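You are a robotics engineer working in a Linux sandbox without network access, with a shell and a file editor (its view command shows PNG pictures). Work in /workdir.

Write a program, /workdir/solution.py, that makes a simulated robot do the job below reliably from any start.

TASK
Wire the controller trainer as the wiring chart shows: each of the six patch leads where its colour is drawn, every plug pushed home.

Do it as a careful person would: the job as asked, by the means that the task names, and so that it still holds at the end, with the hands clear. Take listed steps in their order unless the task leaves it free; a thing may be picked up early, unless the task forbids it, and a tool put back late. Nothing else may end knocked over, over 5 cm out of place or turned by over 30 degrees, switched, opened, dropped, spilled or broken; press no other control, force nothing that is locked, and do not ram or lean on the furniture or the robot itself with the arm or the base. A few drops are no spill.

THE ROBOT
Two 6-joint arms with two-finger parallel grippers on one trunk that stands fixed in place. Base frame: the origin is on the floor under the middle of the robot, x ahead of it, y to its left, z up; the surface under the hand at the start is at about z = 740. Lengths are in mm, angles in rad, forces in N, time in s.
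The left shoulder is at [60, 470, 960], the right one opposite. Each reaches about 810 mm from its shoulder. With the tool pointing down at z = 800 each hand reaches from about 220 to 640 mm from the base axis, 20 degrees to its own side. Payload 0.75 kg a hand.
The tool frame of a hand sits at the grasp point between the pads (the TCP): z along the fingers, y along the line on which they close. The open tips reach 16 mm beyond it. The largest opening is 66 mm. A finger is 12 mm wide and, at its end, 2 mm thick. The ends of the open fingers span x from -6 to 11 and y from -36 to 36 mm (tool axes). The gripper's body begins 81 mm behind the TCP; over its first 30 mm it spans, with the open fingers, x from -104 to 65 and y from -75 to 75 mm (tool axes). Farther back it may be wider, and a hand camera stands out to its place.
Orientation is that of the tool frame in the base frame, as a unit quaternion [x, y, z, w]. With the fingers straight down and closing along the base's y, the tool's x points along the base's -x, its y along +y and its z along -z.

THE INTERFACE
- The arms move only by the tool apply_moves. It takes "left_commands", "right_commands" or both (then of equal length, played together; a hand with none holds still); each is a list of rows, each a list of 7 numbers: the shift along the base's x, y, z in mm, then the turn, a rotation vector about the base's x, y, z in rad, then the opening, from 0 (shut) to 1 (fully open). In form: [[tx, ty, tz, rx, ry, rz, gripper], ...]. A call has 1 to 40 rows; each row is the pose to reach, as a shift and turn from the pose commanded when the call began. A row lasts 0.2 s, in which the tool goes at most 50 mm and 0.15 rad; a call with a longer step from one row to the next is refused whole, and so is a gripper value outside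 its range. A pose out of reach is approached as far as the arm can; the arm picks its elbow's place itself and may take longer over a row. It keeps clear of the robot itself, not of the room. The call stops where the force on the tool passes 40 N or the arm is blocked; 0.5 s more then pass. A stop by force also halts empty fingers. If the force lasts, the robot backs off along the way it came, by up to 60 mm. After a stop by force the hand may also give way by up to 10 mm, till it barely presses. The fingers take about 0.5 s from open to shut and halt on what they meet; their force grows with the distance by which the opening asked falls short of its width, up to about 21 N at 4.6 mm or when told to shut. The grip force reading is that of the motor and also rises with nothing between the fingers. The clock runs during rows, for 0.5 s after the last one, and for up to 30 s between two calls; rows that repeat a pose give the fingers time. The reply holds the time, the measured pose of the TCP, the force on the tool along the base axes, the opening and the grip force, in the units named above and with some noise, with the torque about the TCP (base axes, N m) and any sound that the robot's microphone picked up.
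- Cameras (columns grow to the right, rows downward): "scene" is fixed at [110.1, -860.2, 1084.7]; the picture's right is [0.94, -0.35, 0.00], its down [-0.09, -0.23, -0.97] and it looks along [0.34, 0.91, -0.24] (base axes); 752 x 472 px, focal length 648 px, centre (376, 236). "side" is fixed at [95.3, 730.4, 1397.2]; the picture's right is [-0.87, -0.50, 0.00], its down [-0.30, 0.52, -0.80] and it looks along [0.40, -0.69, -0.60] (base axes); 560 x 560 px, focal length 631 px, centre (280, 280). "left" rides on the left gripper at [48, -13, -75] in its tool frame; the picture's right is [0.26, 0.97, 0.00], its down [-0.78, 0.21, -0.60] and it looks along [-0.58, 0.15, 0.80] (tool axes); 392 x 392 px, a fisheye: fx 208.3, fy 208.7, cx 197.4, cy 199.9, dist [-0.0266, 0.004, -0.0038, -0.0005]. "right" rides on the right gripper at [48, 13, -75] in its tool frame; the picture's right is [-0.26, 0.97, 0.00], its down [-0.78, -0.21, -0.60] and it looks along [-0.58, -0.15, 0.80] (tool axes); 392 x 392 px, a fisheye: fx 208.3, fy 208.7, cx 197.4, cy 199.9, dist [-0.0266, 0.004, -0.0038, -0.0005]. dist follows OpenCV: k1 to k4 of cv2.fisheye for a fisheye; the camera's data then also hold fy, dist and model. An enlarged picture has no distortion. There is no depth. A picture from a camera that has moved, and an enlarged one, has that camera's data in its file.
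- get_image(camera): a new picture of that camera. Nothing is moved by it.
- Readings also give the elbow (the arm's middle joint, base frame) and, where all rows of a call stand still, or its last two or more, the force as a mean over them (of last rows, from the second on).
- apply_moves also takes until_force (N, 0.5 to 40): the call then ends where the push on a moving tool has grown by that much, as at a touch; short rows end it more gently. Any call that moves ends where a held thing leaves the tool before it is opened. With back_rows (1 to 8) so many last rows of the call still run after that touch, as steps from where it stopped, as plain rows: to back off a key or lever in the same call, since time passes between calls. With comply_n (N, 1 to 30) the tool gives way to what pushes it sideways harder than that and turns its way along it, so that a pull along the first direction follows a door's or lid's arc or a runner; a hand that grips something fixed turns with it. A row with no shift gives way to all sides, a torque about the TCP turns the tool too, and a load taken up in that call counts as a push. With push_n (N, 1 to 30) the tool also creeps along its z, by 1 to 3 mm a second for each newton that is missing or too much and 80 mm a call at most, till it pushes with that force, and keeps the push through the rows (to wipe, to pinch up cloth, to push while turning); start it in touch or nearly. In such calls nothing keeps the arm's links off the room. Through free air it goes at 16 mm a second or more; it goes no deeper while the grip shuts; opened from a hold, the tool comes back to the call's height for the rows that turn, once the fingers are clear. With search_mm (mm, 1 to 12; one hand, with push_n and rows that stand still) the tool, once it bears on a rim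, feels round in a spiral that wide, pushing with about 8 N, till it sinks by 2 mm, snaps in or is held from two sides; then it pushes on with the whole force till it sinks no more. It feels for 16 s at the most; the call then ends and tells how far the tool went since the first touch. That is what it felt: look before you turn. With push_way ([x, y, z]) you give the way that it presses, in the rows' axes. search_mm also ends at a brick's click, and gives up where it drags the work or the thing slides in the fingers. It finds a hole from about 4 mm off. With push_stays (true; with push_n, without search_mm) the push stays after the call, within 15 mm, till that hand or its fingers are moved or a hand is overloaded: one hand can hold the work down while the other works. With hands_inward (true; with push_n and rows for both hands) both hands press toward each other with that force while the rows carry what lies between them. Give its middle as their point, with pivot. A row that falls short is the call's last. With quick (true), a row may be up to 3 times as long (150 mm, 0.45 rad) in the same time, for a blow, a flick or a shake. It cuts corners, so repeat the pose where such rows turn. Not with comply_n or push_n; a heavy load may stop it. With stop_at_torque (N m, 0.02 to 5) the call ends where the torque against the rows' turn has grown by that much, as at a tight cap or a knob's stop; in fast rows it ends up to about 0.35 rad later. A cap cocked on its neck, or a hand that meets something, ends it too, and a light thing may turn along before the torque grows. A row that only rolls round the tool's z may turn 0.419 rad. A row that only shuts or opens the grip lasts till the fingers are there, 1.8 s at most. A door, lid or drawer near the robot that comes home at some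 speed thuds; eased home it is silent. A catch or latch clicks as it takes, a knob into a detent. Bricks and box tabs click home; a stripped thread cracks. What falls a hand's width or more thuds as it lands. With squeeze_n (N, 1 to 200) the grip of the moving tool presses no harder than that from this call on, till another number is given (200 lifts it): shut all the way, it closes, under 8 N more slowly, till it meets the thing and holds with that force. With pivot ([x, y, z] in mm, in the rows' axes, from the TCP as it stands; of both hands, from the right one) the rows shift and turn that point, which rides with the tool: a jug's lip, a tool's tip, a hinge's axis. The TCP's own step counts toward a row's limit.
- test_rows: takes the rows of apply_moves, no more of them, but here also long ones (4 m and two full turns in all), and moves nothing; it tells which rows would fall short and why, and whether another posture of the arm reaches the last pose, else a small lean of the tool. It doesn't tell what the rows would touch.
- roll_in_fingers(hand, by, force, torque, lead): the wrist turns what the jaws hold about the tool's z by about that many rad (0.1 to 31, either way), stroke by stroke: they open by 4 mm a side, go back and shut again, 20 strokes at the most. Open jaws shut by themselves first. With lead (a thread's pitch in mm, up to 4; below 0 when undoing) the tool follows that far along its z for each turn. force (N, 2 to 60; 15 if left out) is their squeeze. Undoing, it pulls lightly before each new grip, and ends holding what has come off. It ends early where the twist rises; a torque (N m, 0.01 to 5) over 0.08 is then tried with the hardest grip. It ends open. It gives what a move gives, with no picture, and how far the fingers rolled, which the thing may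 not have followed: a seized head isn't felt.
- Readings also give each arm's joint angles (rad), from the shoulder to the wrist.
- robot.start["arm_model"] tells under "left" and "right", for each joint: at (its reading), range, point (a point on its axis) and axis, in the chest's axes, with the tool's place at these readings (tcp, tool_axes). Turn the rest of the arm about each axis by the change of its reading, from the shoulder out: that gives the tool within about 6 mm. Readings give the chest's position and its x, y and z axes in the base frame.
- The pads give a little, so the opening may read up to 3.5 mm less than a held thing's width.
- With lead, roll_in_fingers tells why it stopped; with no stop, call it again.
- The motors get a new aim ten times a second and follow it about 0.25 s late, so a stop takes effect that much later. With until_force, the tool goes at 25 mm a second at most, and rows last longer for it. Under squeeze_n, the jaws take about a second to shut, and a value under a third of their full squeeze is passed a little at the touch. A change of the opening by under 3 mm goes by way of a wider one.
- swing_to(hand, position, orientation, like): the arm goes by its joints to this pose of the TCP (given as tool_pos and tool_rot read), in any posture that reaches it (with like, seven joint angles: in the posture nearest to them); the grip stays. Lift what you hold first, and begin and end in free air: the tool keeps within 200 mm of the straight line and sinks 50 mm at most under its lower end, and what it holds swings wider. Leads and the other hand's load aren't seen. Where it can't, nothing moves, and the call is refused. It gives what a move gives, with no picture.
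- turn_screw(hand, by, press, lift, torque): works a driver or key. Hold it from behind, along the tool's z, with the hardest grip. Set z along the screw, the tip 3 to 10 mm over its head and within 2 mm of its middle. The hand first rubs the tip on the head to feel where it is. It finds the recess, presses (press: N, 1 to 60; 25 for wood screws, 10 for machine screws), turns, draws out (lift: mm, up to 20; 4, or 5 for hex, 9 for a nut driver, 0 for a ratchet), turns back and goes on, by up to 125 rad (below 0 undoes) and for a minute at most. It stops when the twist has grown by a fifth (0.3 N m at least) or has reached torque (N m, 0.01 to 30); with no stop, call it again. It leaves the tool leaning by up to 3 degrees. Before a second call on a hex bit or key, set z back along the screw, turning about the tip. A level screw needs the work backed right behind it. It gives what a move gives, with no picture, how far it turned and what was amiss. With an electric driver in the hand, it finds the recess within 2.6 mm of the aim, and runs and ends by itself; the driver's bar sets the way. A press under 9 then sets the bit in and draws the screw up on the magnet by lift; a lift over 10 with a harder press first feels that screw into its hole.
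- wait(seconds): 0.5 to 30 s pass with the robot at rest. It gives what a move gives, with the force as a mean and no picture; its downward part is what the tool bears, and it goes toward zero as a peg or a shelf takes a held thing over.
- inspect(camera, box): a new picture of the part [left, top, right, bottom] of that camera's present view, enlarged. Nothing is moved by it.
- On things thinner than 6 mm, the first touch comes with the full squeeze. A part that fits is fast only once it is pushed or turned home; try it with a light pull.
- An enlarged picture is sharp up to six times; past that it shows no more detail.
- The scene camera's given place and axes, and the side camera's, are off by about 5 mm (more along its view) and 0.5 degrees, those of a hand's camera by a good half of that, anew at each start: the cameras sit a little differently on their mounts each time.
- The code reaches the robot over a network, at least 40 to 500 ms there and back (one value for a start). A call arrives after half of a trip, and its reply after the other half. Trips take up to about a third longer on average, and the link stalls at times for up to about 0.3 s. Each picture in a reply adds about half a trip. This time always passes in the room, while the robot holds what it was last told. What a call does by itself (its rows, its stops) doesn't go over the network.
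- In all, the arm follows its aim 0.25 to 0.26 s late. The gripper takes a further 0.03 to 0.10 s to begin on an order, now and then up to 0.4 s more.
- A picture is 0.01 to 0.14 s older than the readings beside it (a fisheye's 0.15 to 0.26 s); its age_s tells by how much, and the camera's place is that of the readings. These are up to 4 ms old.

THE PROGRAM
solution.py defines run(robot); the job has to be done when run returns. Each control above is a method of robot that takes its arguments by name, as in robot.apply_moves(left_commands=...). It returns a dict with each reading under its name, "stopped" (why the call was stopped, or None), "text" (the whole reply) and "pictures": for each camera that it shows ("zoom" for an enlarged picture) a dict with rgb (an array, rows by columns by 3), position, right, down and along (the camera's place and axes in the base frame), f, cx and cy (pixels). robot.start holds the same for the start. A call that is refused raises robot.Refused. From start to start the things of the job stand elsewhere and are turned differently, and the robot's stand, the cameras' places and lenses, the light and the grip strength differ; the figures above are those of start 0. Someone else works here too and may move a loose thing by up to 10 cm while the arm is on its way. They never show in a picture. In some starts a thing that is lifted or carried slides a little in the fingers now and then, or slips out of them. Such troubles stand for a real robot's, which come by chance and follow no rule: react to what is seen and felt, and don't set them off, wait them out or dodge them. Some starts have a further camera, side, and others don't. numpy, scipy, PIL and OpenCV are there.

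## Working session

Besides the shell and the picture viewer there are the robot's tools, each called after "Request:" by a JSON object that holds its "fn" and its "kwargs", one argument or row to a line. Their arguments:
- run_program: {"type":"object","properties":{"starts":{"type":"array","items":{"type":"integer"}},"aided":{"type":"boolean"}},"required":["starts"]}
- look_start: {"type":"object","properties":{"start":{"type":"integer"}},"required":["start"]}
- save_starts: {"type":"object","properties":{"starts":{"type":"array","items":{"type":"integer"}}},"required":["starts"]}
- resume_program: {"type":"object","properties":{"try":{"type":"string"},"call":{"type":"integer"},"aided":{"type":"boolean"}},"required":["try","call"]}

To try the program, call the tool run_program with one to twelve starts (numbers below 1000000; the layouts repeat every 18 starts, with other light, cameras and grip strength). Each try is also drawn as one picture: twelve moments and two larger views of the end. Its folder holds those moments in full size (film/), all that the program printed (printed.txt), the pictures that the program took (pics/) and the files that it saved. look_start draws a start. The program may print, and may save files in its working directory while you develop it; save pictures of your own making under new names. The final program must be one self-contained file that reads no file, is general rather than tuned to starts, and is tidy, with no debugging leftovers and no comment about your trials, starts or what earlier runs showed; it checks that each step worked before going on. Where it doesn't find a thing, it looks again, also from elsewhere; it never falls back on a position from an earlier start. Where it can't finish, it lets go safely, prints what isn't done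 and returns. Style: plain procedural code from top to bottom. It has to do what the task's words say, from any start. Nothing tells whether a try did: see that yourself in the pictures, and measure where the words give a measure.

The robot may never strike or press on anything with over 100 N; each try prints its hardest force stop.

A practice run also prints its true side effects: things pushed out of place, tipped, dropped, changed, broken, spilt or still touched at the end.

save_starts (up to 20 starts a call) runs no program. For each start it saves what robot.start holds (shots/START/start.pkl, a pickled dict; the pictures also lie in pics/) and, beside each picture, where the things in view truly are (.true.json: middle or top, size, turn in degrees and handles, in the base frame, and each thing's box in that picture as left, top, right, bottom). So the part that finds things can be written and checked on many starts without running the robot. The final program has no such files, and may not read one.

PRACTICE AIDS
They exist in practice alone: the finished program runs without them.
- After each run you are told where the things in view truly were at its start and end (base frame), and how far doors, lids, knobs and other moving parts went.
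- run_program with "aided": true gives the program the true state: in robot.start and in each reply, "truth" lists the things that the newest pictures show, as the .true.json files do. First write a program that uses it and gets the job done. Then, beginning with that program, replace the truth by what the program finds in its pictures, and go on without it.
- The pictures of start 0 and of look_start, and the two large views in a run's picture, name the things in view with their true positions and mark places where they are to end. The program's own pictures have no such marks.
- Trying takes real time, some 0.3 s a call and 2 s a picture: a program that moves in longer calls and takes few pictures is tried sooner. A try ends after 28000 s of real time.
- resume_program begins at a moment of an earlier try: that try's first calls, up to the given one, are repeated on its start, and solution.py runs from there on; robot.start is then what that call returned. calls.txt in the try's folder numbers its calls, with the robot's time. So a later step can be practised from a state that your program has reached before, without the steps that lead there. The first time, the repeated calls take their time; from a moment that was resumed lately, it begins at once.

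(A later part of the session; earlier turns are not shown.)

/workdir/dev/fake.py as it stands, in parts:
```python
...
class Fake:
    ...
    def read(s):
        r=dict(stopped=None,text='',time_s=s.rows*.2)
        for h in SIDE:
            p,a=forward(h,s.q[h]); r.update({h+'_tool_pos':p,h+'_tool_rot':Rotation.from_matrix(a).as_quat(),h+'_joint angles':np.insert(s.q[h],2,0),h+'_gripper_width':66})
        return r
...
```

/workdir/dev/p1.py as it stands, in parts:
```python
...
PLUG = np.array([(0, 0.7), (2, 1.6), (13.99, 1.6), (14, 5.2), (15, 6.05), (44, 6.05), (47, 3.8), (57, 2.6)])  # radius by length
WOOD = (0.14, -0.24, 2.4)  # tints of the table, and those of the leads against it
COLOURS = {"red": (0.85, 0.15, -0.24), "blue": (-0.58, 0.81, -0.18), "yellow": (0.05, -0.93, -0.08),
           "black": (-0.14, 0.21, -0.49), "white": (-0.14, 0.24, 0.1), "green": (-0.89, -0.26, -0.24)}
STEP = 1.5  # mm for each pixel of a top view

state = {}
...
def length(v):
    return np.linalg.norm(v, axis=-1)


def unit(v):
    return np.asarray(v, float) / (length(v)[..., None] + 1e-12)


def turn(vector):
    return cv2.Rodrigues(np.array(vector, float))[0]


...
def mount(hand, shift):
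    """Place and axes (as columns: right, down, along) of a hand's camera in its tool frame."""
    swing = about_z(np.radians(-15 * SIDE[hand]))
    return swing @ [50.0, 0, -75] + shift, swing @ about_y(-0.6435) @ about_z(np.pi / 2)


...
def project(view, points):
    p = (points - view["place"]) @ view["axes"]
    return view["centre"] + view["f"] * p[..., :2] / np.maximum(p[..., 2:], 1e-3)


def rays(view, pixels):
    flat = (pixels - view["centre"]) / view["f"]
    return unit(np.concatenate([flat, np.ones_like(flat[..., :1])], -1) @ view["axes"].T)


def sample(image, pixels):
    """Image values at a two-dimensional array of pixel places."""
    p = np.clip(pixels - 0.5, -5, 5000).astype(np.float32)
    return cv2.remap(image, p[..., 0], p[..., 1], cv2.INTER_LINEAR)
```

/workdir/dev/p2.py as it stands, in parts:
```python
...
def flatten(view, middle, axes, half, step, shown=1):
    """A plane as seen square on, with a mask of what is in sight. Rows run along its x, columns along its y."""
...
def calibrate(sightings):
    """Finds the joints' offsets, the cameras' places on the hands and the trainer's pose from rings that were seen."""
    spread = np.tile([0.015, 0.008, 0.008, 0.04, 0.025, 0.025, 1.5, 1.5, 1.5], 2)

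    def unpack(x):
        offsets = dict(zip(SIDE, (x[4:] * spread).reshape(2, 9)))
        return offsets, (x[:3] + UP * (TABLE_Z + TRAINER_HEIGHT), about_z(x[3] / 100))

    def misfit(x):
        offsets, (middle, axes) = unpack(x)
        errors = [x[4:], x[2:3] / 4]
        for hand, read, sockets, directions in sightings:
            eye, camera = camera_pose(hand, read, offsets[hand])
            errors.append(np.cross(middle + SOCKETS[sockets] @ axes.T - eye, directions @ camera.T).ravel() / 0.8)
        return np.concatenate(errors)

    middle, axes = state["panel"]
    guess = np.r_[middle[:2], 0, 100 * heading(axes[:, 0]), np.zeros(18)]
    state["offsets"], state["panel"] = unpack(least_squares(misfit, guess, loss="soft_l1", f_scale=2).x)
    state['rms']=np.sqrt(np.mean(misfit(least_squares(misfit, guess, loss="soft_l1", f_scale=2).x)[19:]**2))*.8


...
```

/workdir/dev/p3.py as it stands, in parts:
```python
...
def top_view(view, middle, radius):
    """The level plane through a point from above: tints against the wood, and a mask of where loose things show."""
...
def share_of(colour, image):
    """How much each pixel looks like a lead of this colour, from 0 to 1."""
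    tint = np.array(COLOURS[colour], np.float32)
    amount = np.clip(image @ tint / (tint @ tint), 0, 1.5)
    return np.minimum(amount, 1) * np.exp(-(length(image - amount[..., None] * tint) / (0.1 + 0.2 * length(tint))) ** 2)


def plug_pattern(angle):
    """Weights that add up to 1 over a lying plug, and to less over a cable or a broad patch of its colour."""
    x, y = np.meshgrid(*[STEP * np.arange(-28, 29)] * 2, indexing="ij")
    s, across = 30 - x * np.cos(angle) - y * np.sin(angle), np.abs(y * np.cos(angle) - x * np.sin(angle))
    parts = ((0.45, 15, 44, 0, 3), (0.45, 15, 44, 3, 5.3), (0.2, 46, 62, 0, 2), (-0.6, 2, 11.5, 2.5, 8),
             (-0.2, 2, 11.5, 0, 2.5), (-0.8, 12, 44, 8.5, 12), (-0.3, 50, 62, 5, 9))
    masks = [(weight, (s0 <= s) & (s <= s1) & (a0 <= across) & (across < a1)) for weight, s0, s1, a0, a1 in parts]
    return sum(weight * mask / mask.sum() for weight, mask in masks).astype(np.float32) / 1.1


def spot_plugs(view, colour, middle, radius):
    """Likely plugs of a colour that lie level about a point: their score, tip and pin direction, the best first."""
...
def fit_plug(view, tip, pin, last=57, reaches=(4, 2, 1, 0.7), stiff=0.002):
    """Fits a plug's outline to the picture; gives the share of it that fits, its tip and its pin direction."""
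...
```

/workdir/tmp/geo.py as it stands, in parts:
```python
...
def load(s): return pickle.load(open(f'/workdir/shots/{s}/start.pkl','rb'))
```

```bash
cd /workdir/dev; cat > v6.py <<'EOF'
from p3 import *
import pickle,time
rows=[]
for s in (0,1,7,12,14):
    views,st=pickle.load(open(f'/workdir/runs/012_start{s}/views.pkl','rb')); state.update(st); state['wood']={}; m,a=state['panel']
    row=[]
    for c,vi,C in (('black',8,m+[30,-190,-44]),('white',9,m+[30,-380,-44])):
        if s==14 and c=='white': vi=10; C=m+[-50,-380,-44]
        v=views[vi]; im,mask=top_view(v,C,97); rgb,_=flatten(v,C,np.eye(3),(97,97),1.5); sh=share_of(c,im)*mask
        row+=[rgb[::-1,::-1,::-1].astype(np.uint8),np.clip(128+im[::-1,::-1]*250,0,255).astype(np.uint8)[...,::-1],cv2.cvtColor((sh[::-1,::-1]*255).astype(np.uint8),cv2.COLOR_GRAY2BGR)]
        f=spot_plugs(v,c,C,97)
        for sc,tip,pin in f[:2]:
            t,_=top_view(v,tip-30*pin,97); k=len(t)//2; print(s,c,round(sc,2),np.median(t[k-5:k+6,k-2:k+3].reshape(-1,3),0).round(2),round(fit_plug(v,tip,pin)[0],2))
    rows.append(np.hstack(row))
cv2.imwrite('/workdir/tmp/a.png',cv2.resize(np.vstack(rows),None,fx=2,fy=2,interpolation=cv2.INTER_NEAREST))
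EOF
python v6.py
```

```text
0 black 0.43 [-0.11  0.16 -0.51] 0.55
0 black 0.4 [-0.14  0.17 -0.45] 0.57
0 white 0.39 [-0.14  0.14  0.19] 0.85
0 white 0.38 [-0.14  0.17  0.22] 0.83
1 black 0.54 [-0.14  0.2  -0.47] 0.83
1 black 0.53 [-0.14  0.21 -0.51] 0.83
1 white 0.41 [-0.14  0.18  0.21] 0.94
1 white 0.39 [-0.15  0.18  0.22] 0.91
7 black 0.33 [-0.14  0.19 -0.41] 0.63
7 white 0.46 [-0.13  0.16  0.18] 0.9
7 white 0.4 [-0.14  0.17  0.21] 0.9
12 black 0.4 [-0.15  0.19 -0.52] 0.89
12 black 0.34 [-0.07  0.16 -0.47] 0.5
12 white 0.46 [-0.14  0.17  0.18] 0.95
12 white 0.42 [-0.14  0.18  0.24] 0.91
14 black 0.5 [-0.14  0.19 -0.42] 0.84
14 black 0.47 [-0.14  0.2  -0.46] 0.9
14 white 0.52 [-0.15  0.18  0.21] 0.93
14 white 0.51 [-0.15  0.19  0.22] 0.9
```

View /workdir/tmp/a.png

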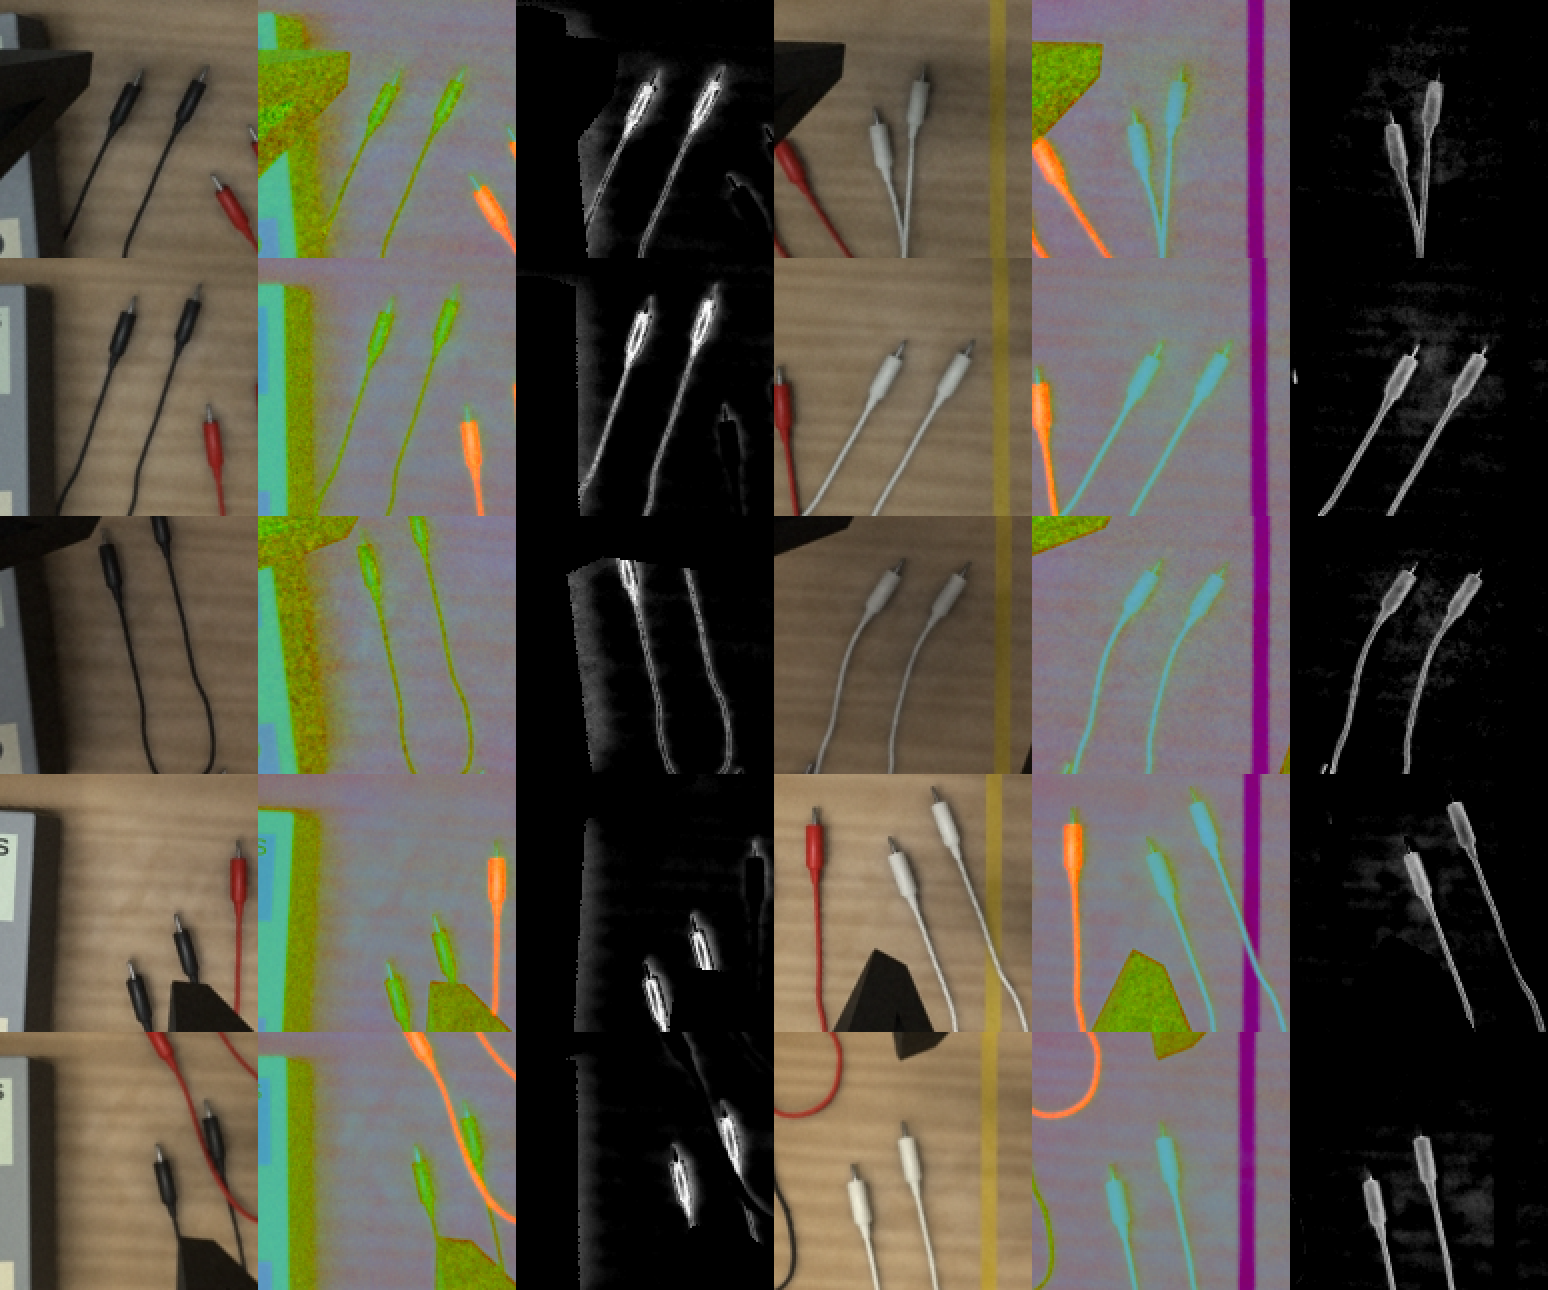

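```bash
cd /workdir/dev; python - <<'EOF'
s=open('p1.py').read()
a=s.index('WOOD = '); b=s.index('STEP = ')
s=s[:a]+'''WOOD = (0.14, -0.24, 2.4)  # tints of the table
# The leads against the wood: red less green, blue less green, least and greatest lightness.
COLOURS = {"red": (0.75, 0.13, -0.6, 0.3), "blue": (-0.52, 0.72, -0.6, 0.3), "yellow": (0.05, -0.82, -0.5, 0.4),
           "black": (-0.11, 0.15, -2, -0.3), "white": (-0.12, 0.15, 0.08, 2), "green": (-0.78, -0.23, -0.6, 0.3)}
'''+s[b:]
open('p1.py','w').write(s)
s=open('p3.py').read()
a=s.index('    tint = np.array(COLOURS'); b=s.index('def plug_pattern')
s=s[:a]+'''    tint, (least, greatest) = np.float32(COLOURS[colour][:2]), COLOURS[colour][2:]
    chroma, light = image[..., :2], image[..., 2]
    amount = np.clip(chroma @ tint / (tint @ tint), 0, 2)
    stray = length(chroma - amount[..., None] * tint) / (0.12 + 0.15 * length(tint))
    return np.minimum(amount, 1) * np.exp(-stray ** 2) * np.clip(1 + np.minimum(light - least, greatest - light) / 0.12, 0, 1)


'''+s[b:]
open('p3.py','w').write(s)
EOF
python v5.py > /tmp/o.txt; grep -v white /tmp/o.txt | tail -5; grep white /tmp/o.txt | awk '$3>0.5' | head -70 | paste - - - - ; python v6.py >/dev/null
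```

```text
blue 44 [0.56 0.8  0.87] 1 [(1, 0.52, [93.0, 346.0]), (4, 0.43, [165.0, 75.0]), (4, 0.39, [-25.0, 326.0]), (5, 0.39, [-48.0, 263.0]), (2, 0.38, [59.0, 289.0]), (4, 0.38, [171.0, 133.0])] 61
yellow 51 [0.51 0.86 0.94] 0 [(4, 0.7, [-196.0, 433.0]), (7, 0.67, [-247.0, -454.0]), (2, 0.66, [-255.0, -463.0]), (0, 0.65, [-256.0, -450.0]), (5, 0.65, [-208.0, -451.0]), (7, 0.64, [-244.0, 448.0])] 231
green 54 [0.41 0.87 0.92] 3 [(11, 0.52, [71.0, 353.0]), (14, 0.47, [71.0, 321.0]), (15, 0.45, [-63.0, 212.0]), (5, 0.43, [-94.0, 221.0]), (15, 0.42, [-133.0, 218.0]), (4, 0.41, [-186.0, 308.0])] 83
red 64 [0.4  0.73 0.83] 4 [(14, 0.47, [112.0, -218.0]), (14, 0.45, [-7.0, -275.0]), (14, 0.43, [-3.0, -269.0]), (14, 0.42, [8.0, -260.0]), (5, 0.41, [-47.0, -260.0]), (2, 0.4, [-171.0, -336.0])] 84
black 51 [0.46 0.74 0.79] 0 [(4, 0.71, [149.0, 111.0]), (4, 0.67, [148.0, 90.0]), (5, 0.57, [-237.0, -12.0]), (11, 0.57, [-260.0, 312.0]), (2, 0.52, [-288.0, 38.0]), (15, 0.52, [-226.0, -304.0])] 108
0 white 0.52 [-306.   47.] -80.0	0 white 0.56 [-305.   50.] -80.0	0 white 0.99 [  54. -392.] -10.0	0 white 0.99 [  21. -363.] 10.0
0 white 0.98 [  53. -392.] -10.0	0 white 0.89 [  18. -362.] 10.0	0 white 0.88 [  48. -390.] -10.0	0 white 0.61 [ -93. -381.] 0.0
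0 white 0.92 [  20. -361.] 10.0	0 white 0.6 [  40. -387.] 0.0	1 white 0.98 [  41. -374.] -30.0	1 white 0.64 [  37. -422.] -30.0
1 white 0.94 [  41. -419.] -30.0	1 white 0.89 [  38. -367.] -30.0	1 white 0.99 [  45. -418.] -30.0	2 white 0.62 [ 123. -229.] 110.0
2 white 0.52 [-307.  -48.] 80.0	2 white 0.94 [  16. -364.] -30.0	2 white 0.96 [  13. -362.] -30.0	2 white 0.96 [  18. -412.] -30.0
2 white 0.86 [  19. -408.] -30.0	2 white 0.7 [  12. -357.] -20.0	2 white 0.58 [  13. -408.] -30.0	4 white 0.51 [-277.  394.] 100.0
4 white 0.69 [148. 114.] 140.0	4 white 0.56 [140. 107.] 90.0	4 white 0.51 [141. 112.] 90.0	4 white 0.87 [  18. -441.] 0.0
4 white 0.82 [ -10. -402.] 0.0	4 white 0.92 [ -11. -400.] 10.0	4 white 0.9 [  18. -440.] 10.0	4 white 0.77 [ 168. -274.] -80.0
4 white 0.95 [  22. -440.] 10.0	4 white 0.92 [ -10. -401.] 10.0	4 white 0.63 [145. 128.] -140.0	4 white 0.56 [ 154. -104.] -90.0
5 white 0.53 [-271.   18.] -10.0	5 white 0.51 [-259.   97.] -30.0	5 white 0.97 [  55. -397.] 30.0	5 white 0.9 [  51. -397.] 30.0
5 white 0.65 [  93. -423.] -150.0	5 white 0.96 [  96. -421.] 30.0	5 white 0.91 [  52. -396.] 30.0	7 white 0.74 [-294.   19.] -80.0
7 white 0.7 [-296.   20.] -80.0	7 white 0.51 [  56. -356.] -30.0	7 white 0.93 [  69. -415.] -30.0	7 white 0.9 [  72. -366.] -30.0
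7 white 0.69 [  63. -359.] -30.0	11 white 0.97 [  60. -336.] 30.0	11 white 0.83 [ 107. -357.] 30.0	11 white 0.97 [ 103. -357.] 30.0
11 white 0.94 [  58. -335.] 30.0	11 white 0.51 [  18. -416.] -140.0	11 white 0.91 [  57. -331.] 40.0	11 white 0.9 [ 102. -352.] 40.0
11 white 0.77 [  57. -336.] 30.0	11 white 0.59 [ 119. -350.] 20.0	12 white 0.54 [-319.   12.] 80.0	12 white 0.98 [  54. -381.] 20.0
12 white 0.94 [  53. -380.] 20.0	12 white 0.84 [  92. -413.] 20.0	12 white 0.95 [  91. -411.] 20.0	12 white 0.84 [  52. -378.] 20.0
14 white 0.69 [-270.  -12.] 90.0	14 white 0.66 [-270.  -11.] 80.0	14 white 0.87 [ -52. -386.] 10.0	14 white 0.58 [ -71. -345.] 20.0
14 white 0.92 [ -48. -385.] 10.0	14 white 0.9 [ -79. -346.] 10.0		
```

```bash
cd /workdir/dev; cat > v4.py <<'EOF'
from p3 import *
import pickle
ims=[]
for s in (0,7,12):
    views,st=pickle.load(open(f'/workdir/runs/012_start{s}/views.pkl','rb')); state.update(st)
    for v in (views[5],views[11]): ims.append(cv2.resize(v['rgb'][...,::-1],(520,520))); print(s,v['place'].round(),v['f'],v['rgb'].shape,st['panel'][0].round())
cv2.imwrite('/workdir/tmp/a.png',np.vstack([np.hstack(ims[0::2]),np.hstack(ims[1::2])]))
EOF
python v4.py; grep -h -i "chart" /workdir/shots/0/pics/*.true.json | head -3; python -c "
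import json,glob
for f in glob.glob('/workdir/shots/0/pics/*.true.json'):
    d=json.load(open(f)); print(f,[t['name'] for t in (d if isinstance(d,list) else d['things'])])"
```

```text
0 [ 469.  171. 1052.] 282.3 (392, 392, 3) [479.  16. 790.]
0 [ 475. -148. 1054.] 294.0 (392, 392, 3) [479.  16. 790.]
7 [ 459.  211. 1050.] 280.4 (392, 392, 3) [470.  67. 790.]
7 [ 474. -101. 1051.] 288.5 (392, 392, 3) [470.  67. 790.]
12 [ 500.   42. 1054.] 288.6 (392, 392, 3) [ 487. -138.  791.]
12 [ 458. -264. 1055.] 276.0 (392, 392, 3) [ 487. -138.  791.]
/workdir/shots/0/pics/000_side.true.json ['red patch lead', 'red plug', 'red plug', 'blue patch lead', 'blue plug', 'blue plug', 'black patch lead', 'black plug', 'black plug', 'yellow patch lead', 'yellow plug', 'yellow plug', 'green patch lead', 'green plug', 'green plug', 'white patch lead']
/workdir/shots/0/pics/000_scene.true.json ['red patch lead', 'red plug', 'red plug', 'blue patch lead', 'blue plug', 'blue plug', 'black patch lead', 'black plug', 'black plug', 'yellow patch lead', 'yellow plug', 'yellow plug', 'green patch lead', 'green plug', 'green plug', 'white patch lead']
/workdir/shots/0/pics/000_right.true.json ['red patch lead', 'red plug', 'red plug', 'blue patch lead', 'blue plug', 'blue plug', 'black patch lead', 'black plug', 'black plug', 'yellow patch lead', 'yellow plug', 'yellow plug', 'green patch lead', 'green plug', 'green plug', 'white patch lead']
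/workdir/shots/0/pics/000_left.true.json ['red patch lead', 'red plug', 'red plug', 'blue patch lead', 'blue plug', 'blue plug', 'black patch lead', 'black plug', 'black plug', 'yellow patch lead', 'yellow plug', 'yellow plug', 'green patch lead', 'green plug', 'green plug', 'white patch lead']
```

View /workdir/tmp/a.png

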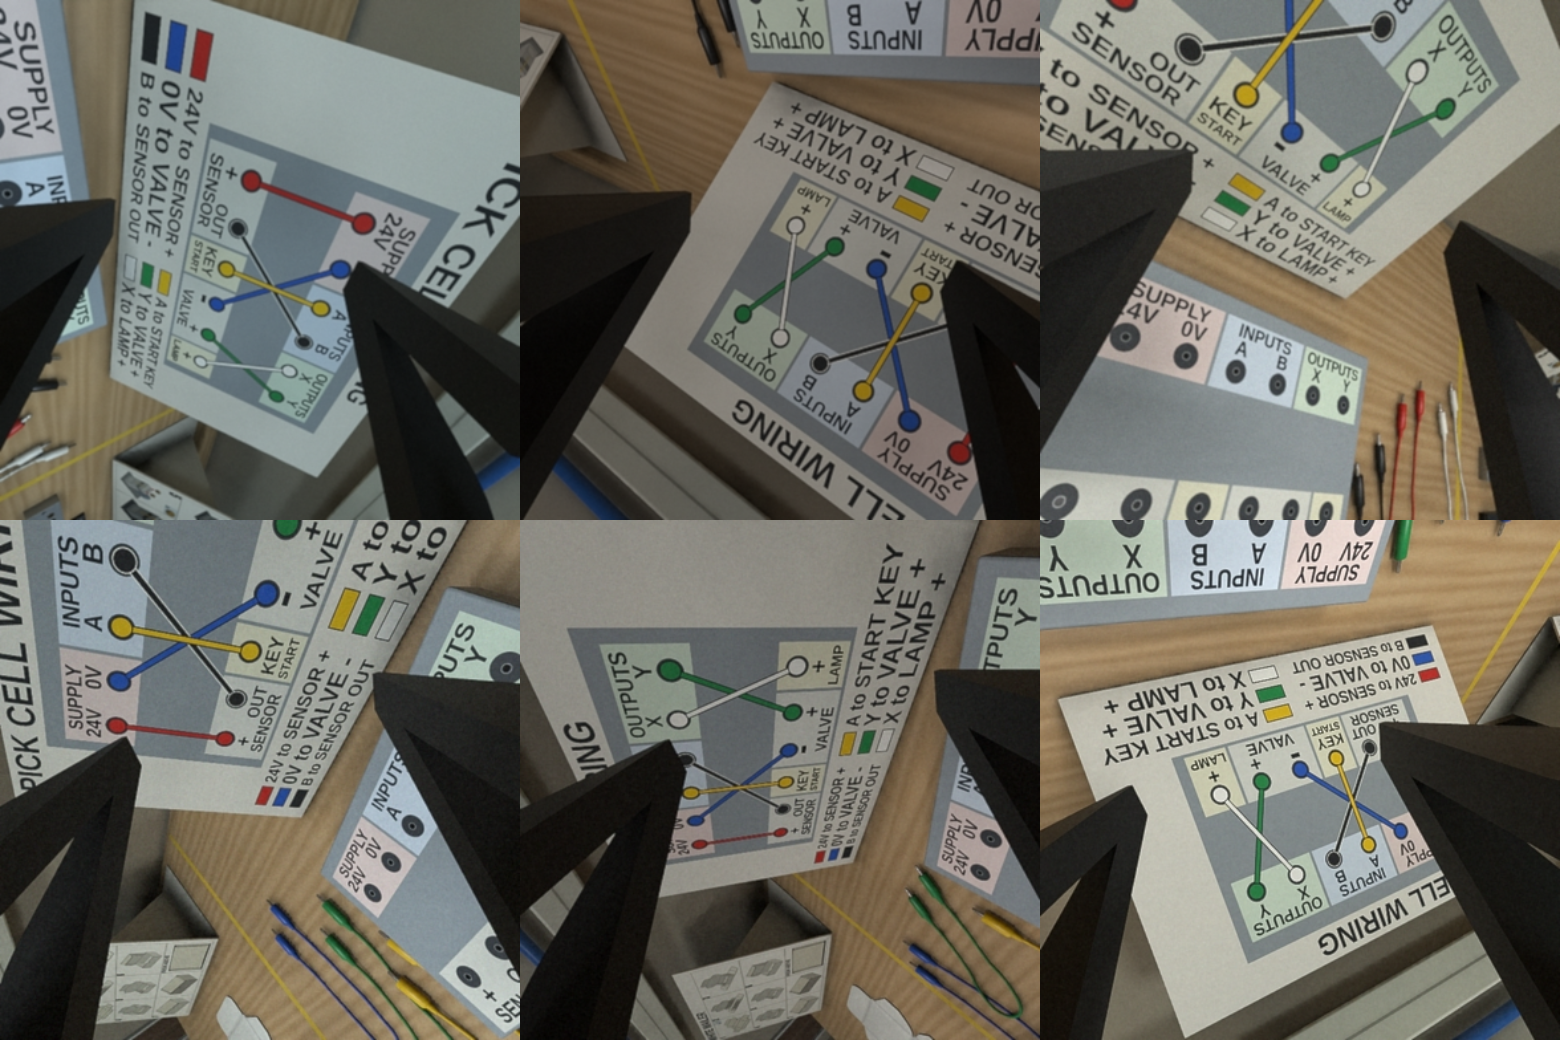

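```bash
cd /workdir/dev; cat > v7.py <<'EOF'
from p3 import *
import pickle
np.set_printoptions(precision=2,suppress=True,linewidth=170)
views,st=pickle.load(open(f'/workdir/runs/012_start0/views.pkl','rb')); state.update(st)
L={0:(363,224),1:(340,270),2:(320,309),3:(303,342),4:(289,372),5:(276,397),6:(251,181),7:(237,228),8:(226,269),9:(217,304),10:(208,335),11:(201,362)}
R={0:(116,205),1:(119,161),2:(121,107),3:(124,41),6:(225,218),7:(236,179),8:(249,131),9:(267,74)}
def res(x):
    P=x[:3]+(SOCKETS*[x[6],x[7],1])@turn(x[3:6]).T
    return np.concatenate([project(v,P[k])-np.array(p)*392/520 for v,D in ((views[5],L),(views[11],R)) for k,p in D.items()])
x=least_squares(res,[700,0,900,0,-1.1,0,1,1]); print(x.x,np.abs(x.fun).max()); x=x.x; m,a=x[:3],turn(x[3:6]); print(a,np.degrees(np.arccos(a[2,2])))
def onplane(v,p):
    d=rays(v,np.array(p)*392/520); return (v['place']+d*((m-v['place'])@a[:,2])/(d@a[:,2])-m)@a
print(onplane(views[5],(110,378)),onplane(views[5],(318,477)),onplane(views[11],(301,297)))
ims=[flatten(v,m,a,(200,260),.8)[0][::-1,::-1,::-1] for v in (views[5],views[11])]
cv2.imwrite('/workdir/tmp/a.png',np.hstack(ims))
EOF
python v7.py
```

```text
[707.7  -51.24 886.03  -0.03  -1.06  -0.05   1.04   1.03] 1.0587184668070506
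[[ 0.49  0.06 -0.87]
 [-0.03  1.    0.05]
 [ 0.87 -0.    0.49]] 60.6973753712622
[-164.83 -213.85   -0.  ] [ 137.79 -206.66    0.  ] [-165.61  213.41    0.  ][ WARN:0@0.301] global loadsave.cpp:1063 imwrite_ Unsupported depth image for selected encoder is fallbacked to CV_8U.
```

View /workdir/tmp/a.png

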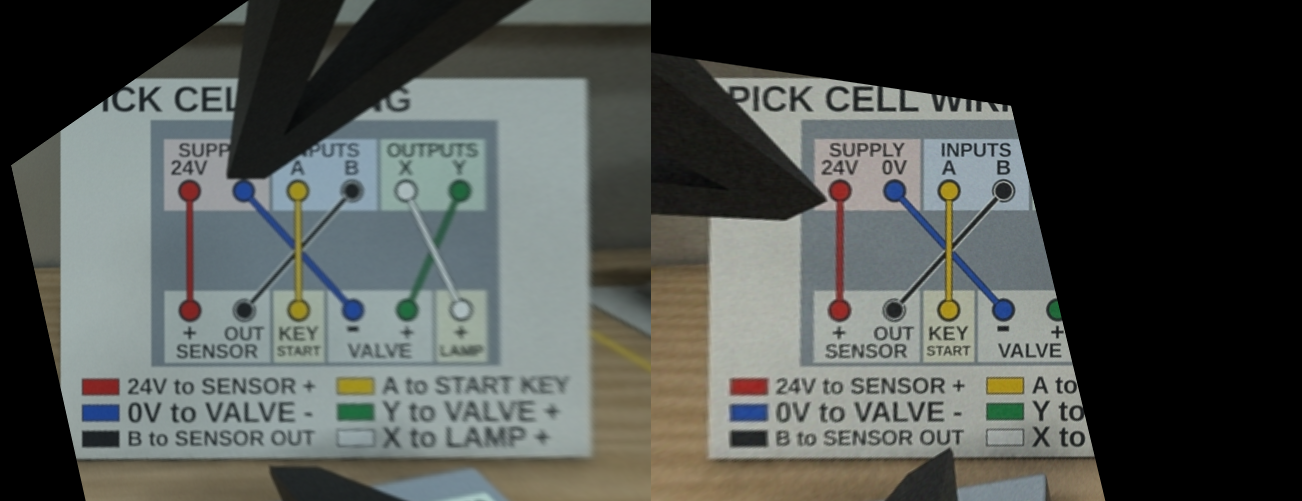

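```bash
cd /workdir/dev; cat > v8.py <<'EOF'
from p3 import *
import pickle
np.set_printoptions(precision=1,suppress=True,linewidth=170)
rows=[]
for s in (0,1,2,4,5,7):
    views,st=pickle.load(open(f'/workdir/runs/012_start{s}/views.pkl','rb')); state.update(st); row=[]
    for h in SIDE:
        eye,cam=mount(h,0); vs=[v for v in views+[w[0] for w in st['views']] if v['hand']==h]; print(s,h,st['offsets'][h][6:],[round(v['gap'],1) for v in vs[:2]])
        for side in (1,-1):
            ims=[]
            for v in vs:
                w=dict(v,place=eye,axes=cam); x,z=np.meshgrid(np.arange(-30,30,.2),np.arange(35,-25,-.2))
                P=np.stack([x,0*x+side*33,z],-1)
                # look square on from the camera
                c=np.array([3,side*33,14.]); d=unit(c-eye); e1=unit(np.cross(cam[:,1],d)); e2=np.cross(d,e1)
                a,b=np.meshgrid(np.arange(-19,19,.1),np.arange(-12,14,.1)); px=project(w,c+a[...,None]*e1+b[...,None]*e2)
                if px.min()>0 and px.max()<392: ims.append(sample(v['rgb'],px))
            im=(np.clip(np.mean(ims,0)/255*1.6,0,1)**.7*255).astype(np.uint8)[...,::-1].copy()
            for x0,x1,th,z in FINGER[:2]:
                for x in (x0,x1):
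                    for y in (0,th):
                        p=np.array([x,side*(33+y),z])-eye; p=p*length(c-eye)/(p@d); cv2.circle(im,(int((p@e1+19)*10),int((p@e2+12)*10)),3,(0,0,255) if y==0 else (0,255,0),-1)
            row.append(im)
    rows.append(np.hstack(row))
cv2.imwrite('/workdir/tmp/a.png',np.vstack(rows))
EOF
python v8.py
```

```text
0 left [ 1.3 -1.8 -0.2] [65.9, 65.9]
0 right [ 2.9 -0.4 -2.3] [65.9, 65.9]
1 left [1.8 0.5 0.2] [66.1, 66.1]
1 right [1.7 0.  4.5] [66.1, 66.1]
2 left [-0.4 -2.   1.7] [66.0, 66.0]
2 right [-0.9 -0.8  0.7] [66.0, 66.0]
4 left [ 4.2 -0.8 -2.6] [66.0, 66.0]
4 right [-0.6  0.5  1.7] [66.0, 66.0]
5 left [-2.   1.6  3.2] [66.0, 66.0]
5 right [ 2.7 -0.4  1.4] [66.0, 66.0]
7 left [-2.8  1.   7. ] [66.0, 66.0]
7 right [-5.2  0.9  1.1] [66.0, 66.0]
```

View /workdir/tmp/a.png

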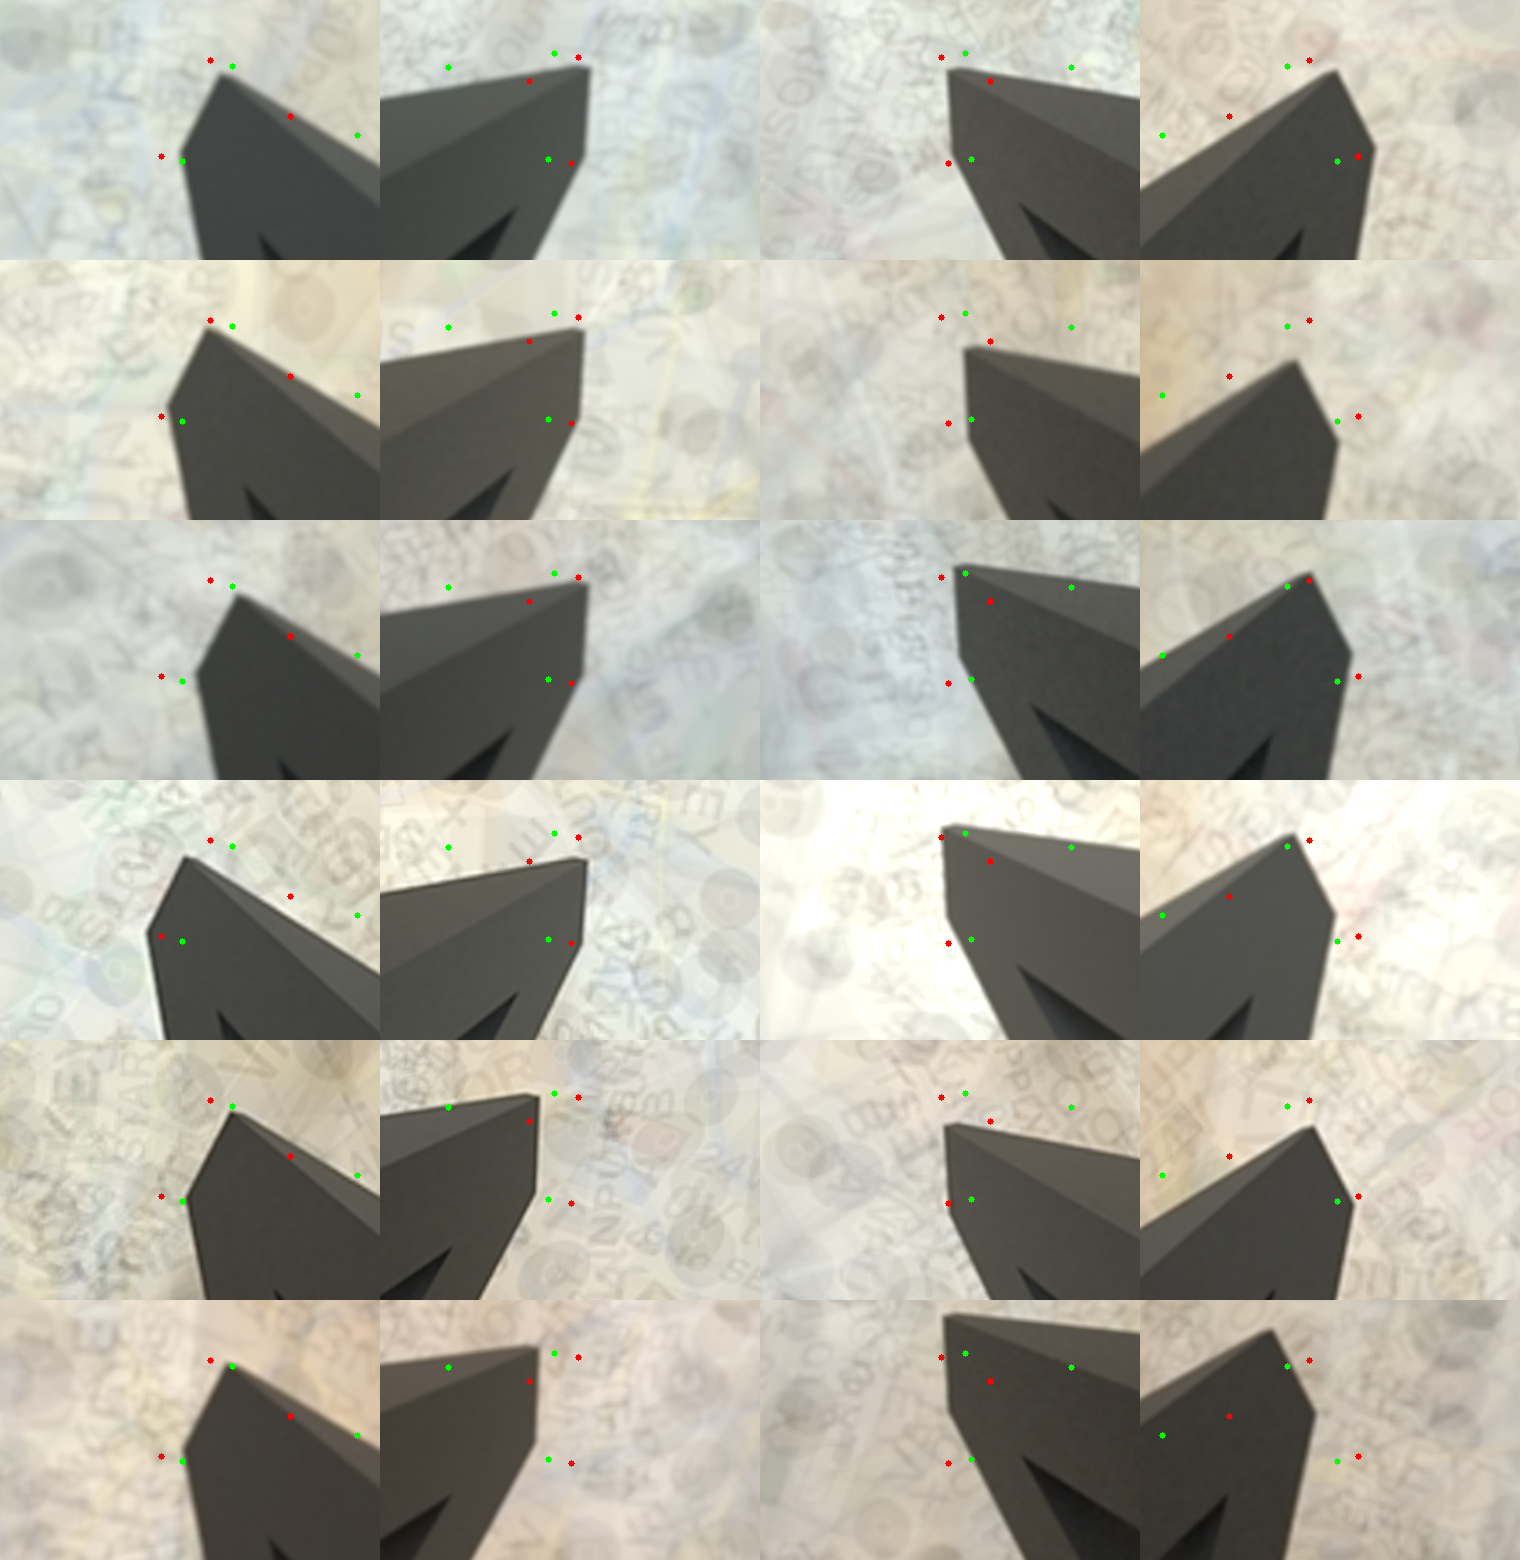

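```bash
cd /workdir/dev; sed -i 's/1.5, 1.5, 1.5\], 2)/3, 3, 3], 2)/' p2.py; python - <<'EOF'
s=open('v8.py').read()
s=s.replace("eye,cam=mount(h,0)","eye,cam=mount(h,state['offsets'][h][6:])").replace("state.update(st); row=[]","state.update(st); calibrate(st['sightings']); row=[]").replace("st['offsets'][h][6:],","state['offsets'][h][6:],").replace("(0,1,2,4,5,7)","(0,1,4,5,7,11,12,14)").replace("np.vstack(rows))","cv2.resize(np.vstack(rows),None,fx=.5,fy=.5,interpolation=cv2.INTER_AREA))").replace(",3,(0,0,255)",",4,(0,0,255)")
open('v8.py','w').write(s)
EOF
python v8.py | cut -c1-32 | paste - -
```

```text
0 left [ 1.4 -1.9 -0.3] [65.9, 6	0 right [ 3.2 -0.3 -3.3] [65.9, 
1 left [1.8 0.6 0.2] [66.1, 66.1	1 right [ 1.5 -0.   5.4] [66.1, 
4 left [ 4.4 -0.9 -3.2] [66.0, 6	4 right [-0.8  0.4  2.3] [66.0, 
5 left [-2.8  1.6  5.7] [66.0, 6	5 right [ 2.7 -0.5  1.5] [66.0, 
7 left [-3.   1.1  7.7] [66.0, 6	7 right [-5.5  0.9  1.8] [66.0, 
11 left [-0.6 -0.4  0.5] [66.0, 	11 right [2.7 0.9 1.3] [66.0, 66
12 left [-2.8  2.2  1. ] [66.1, 	12 right [-3.1 -1.8  0.9] [66.1,
14 left [ 1.5 -0.6  1.8] [66.0, 	14 right [ 0.9 -2.4  2.9] [66.0,
```

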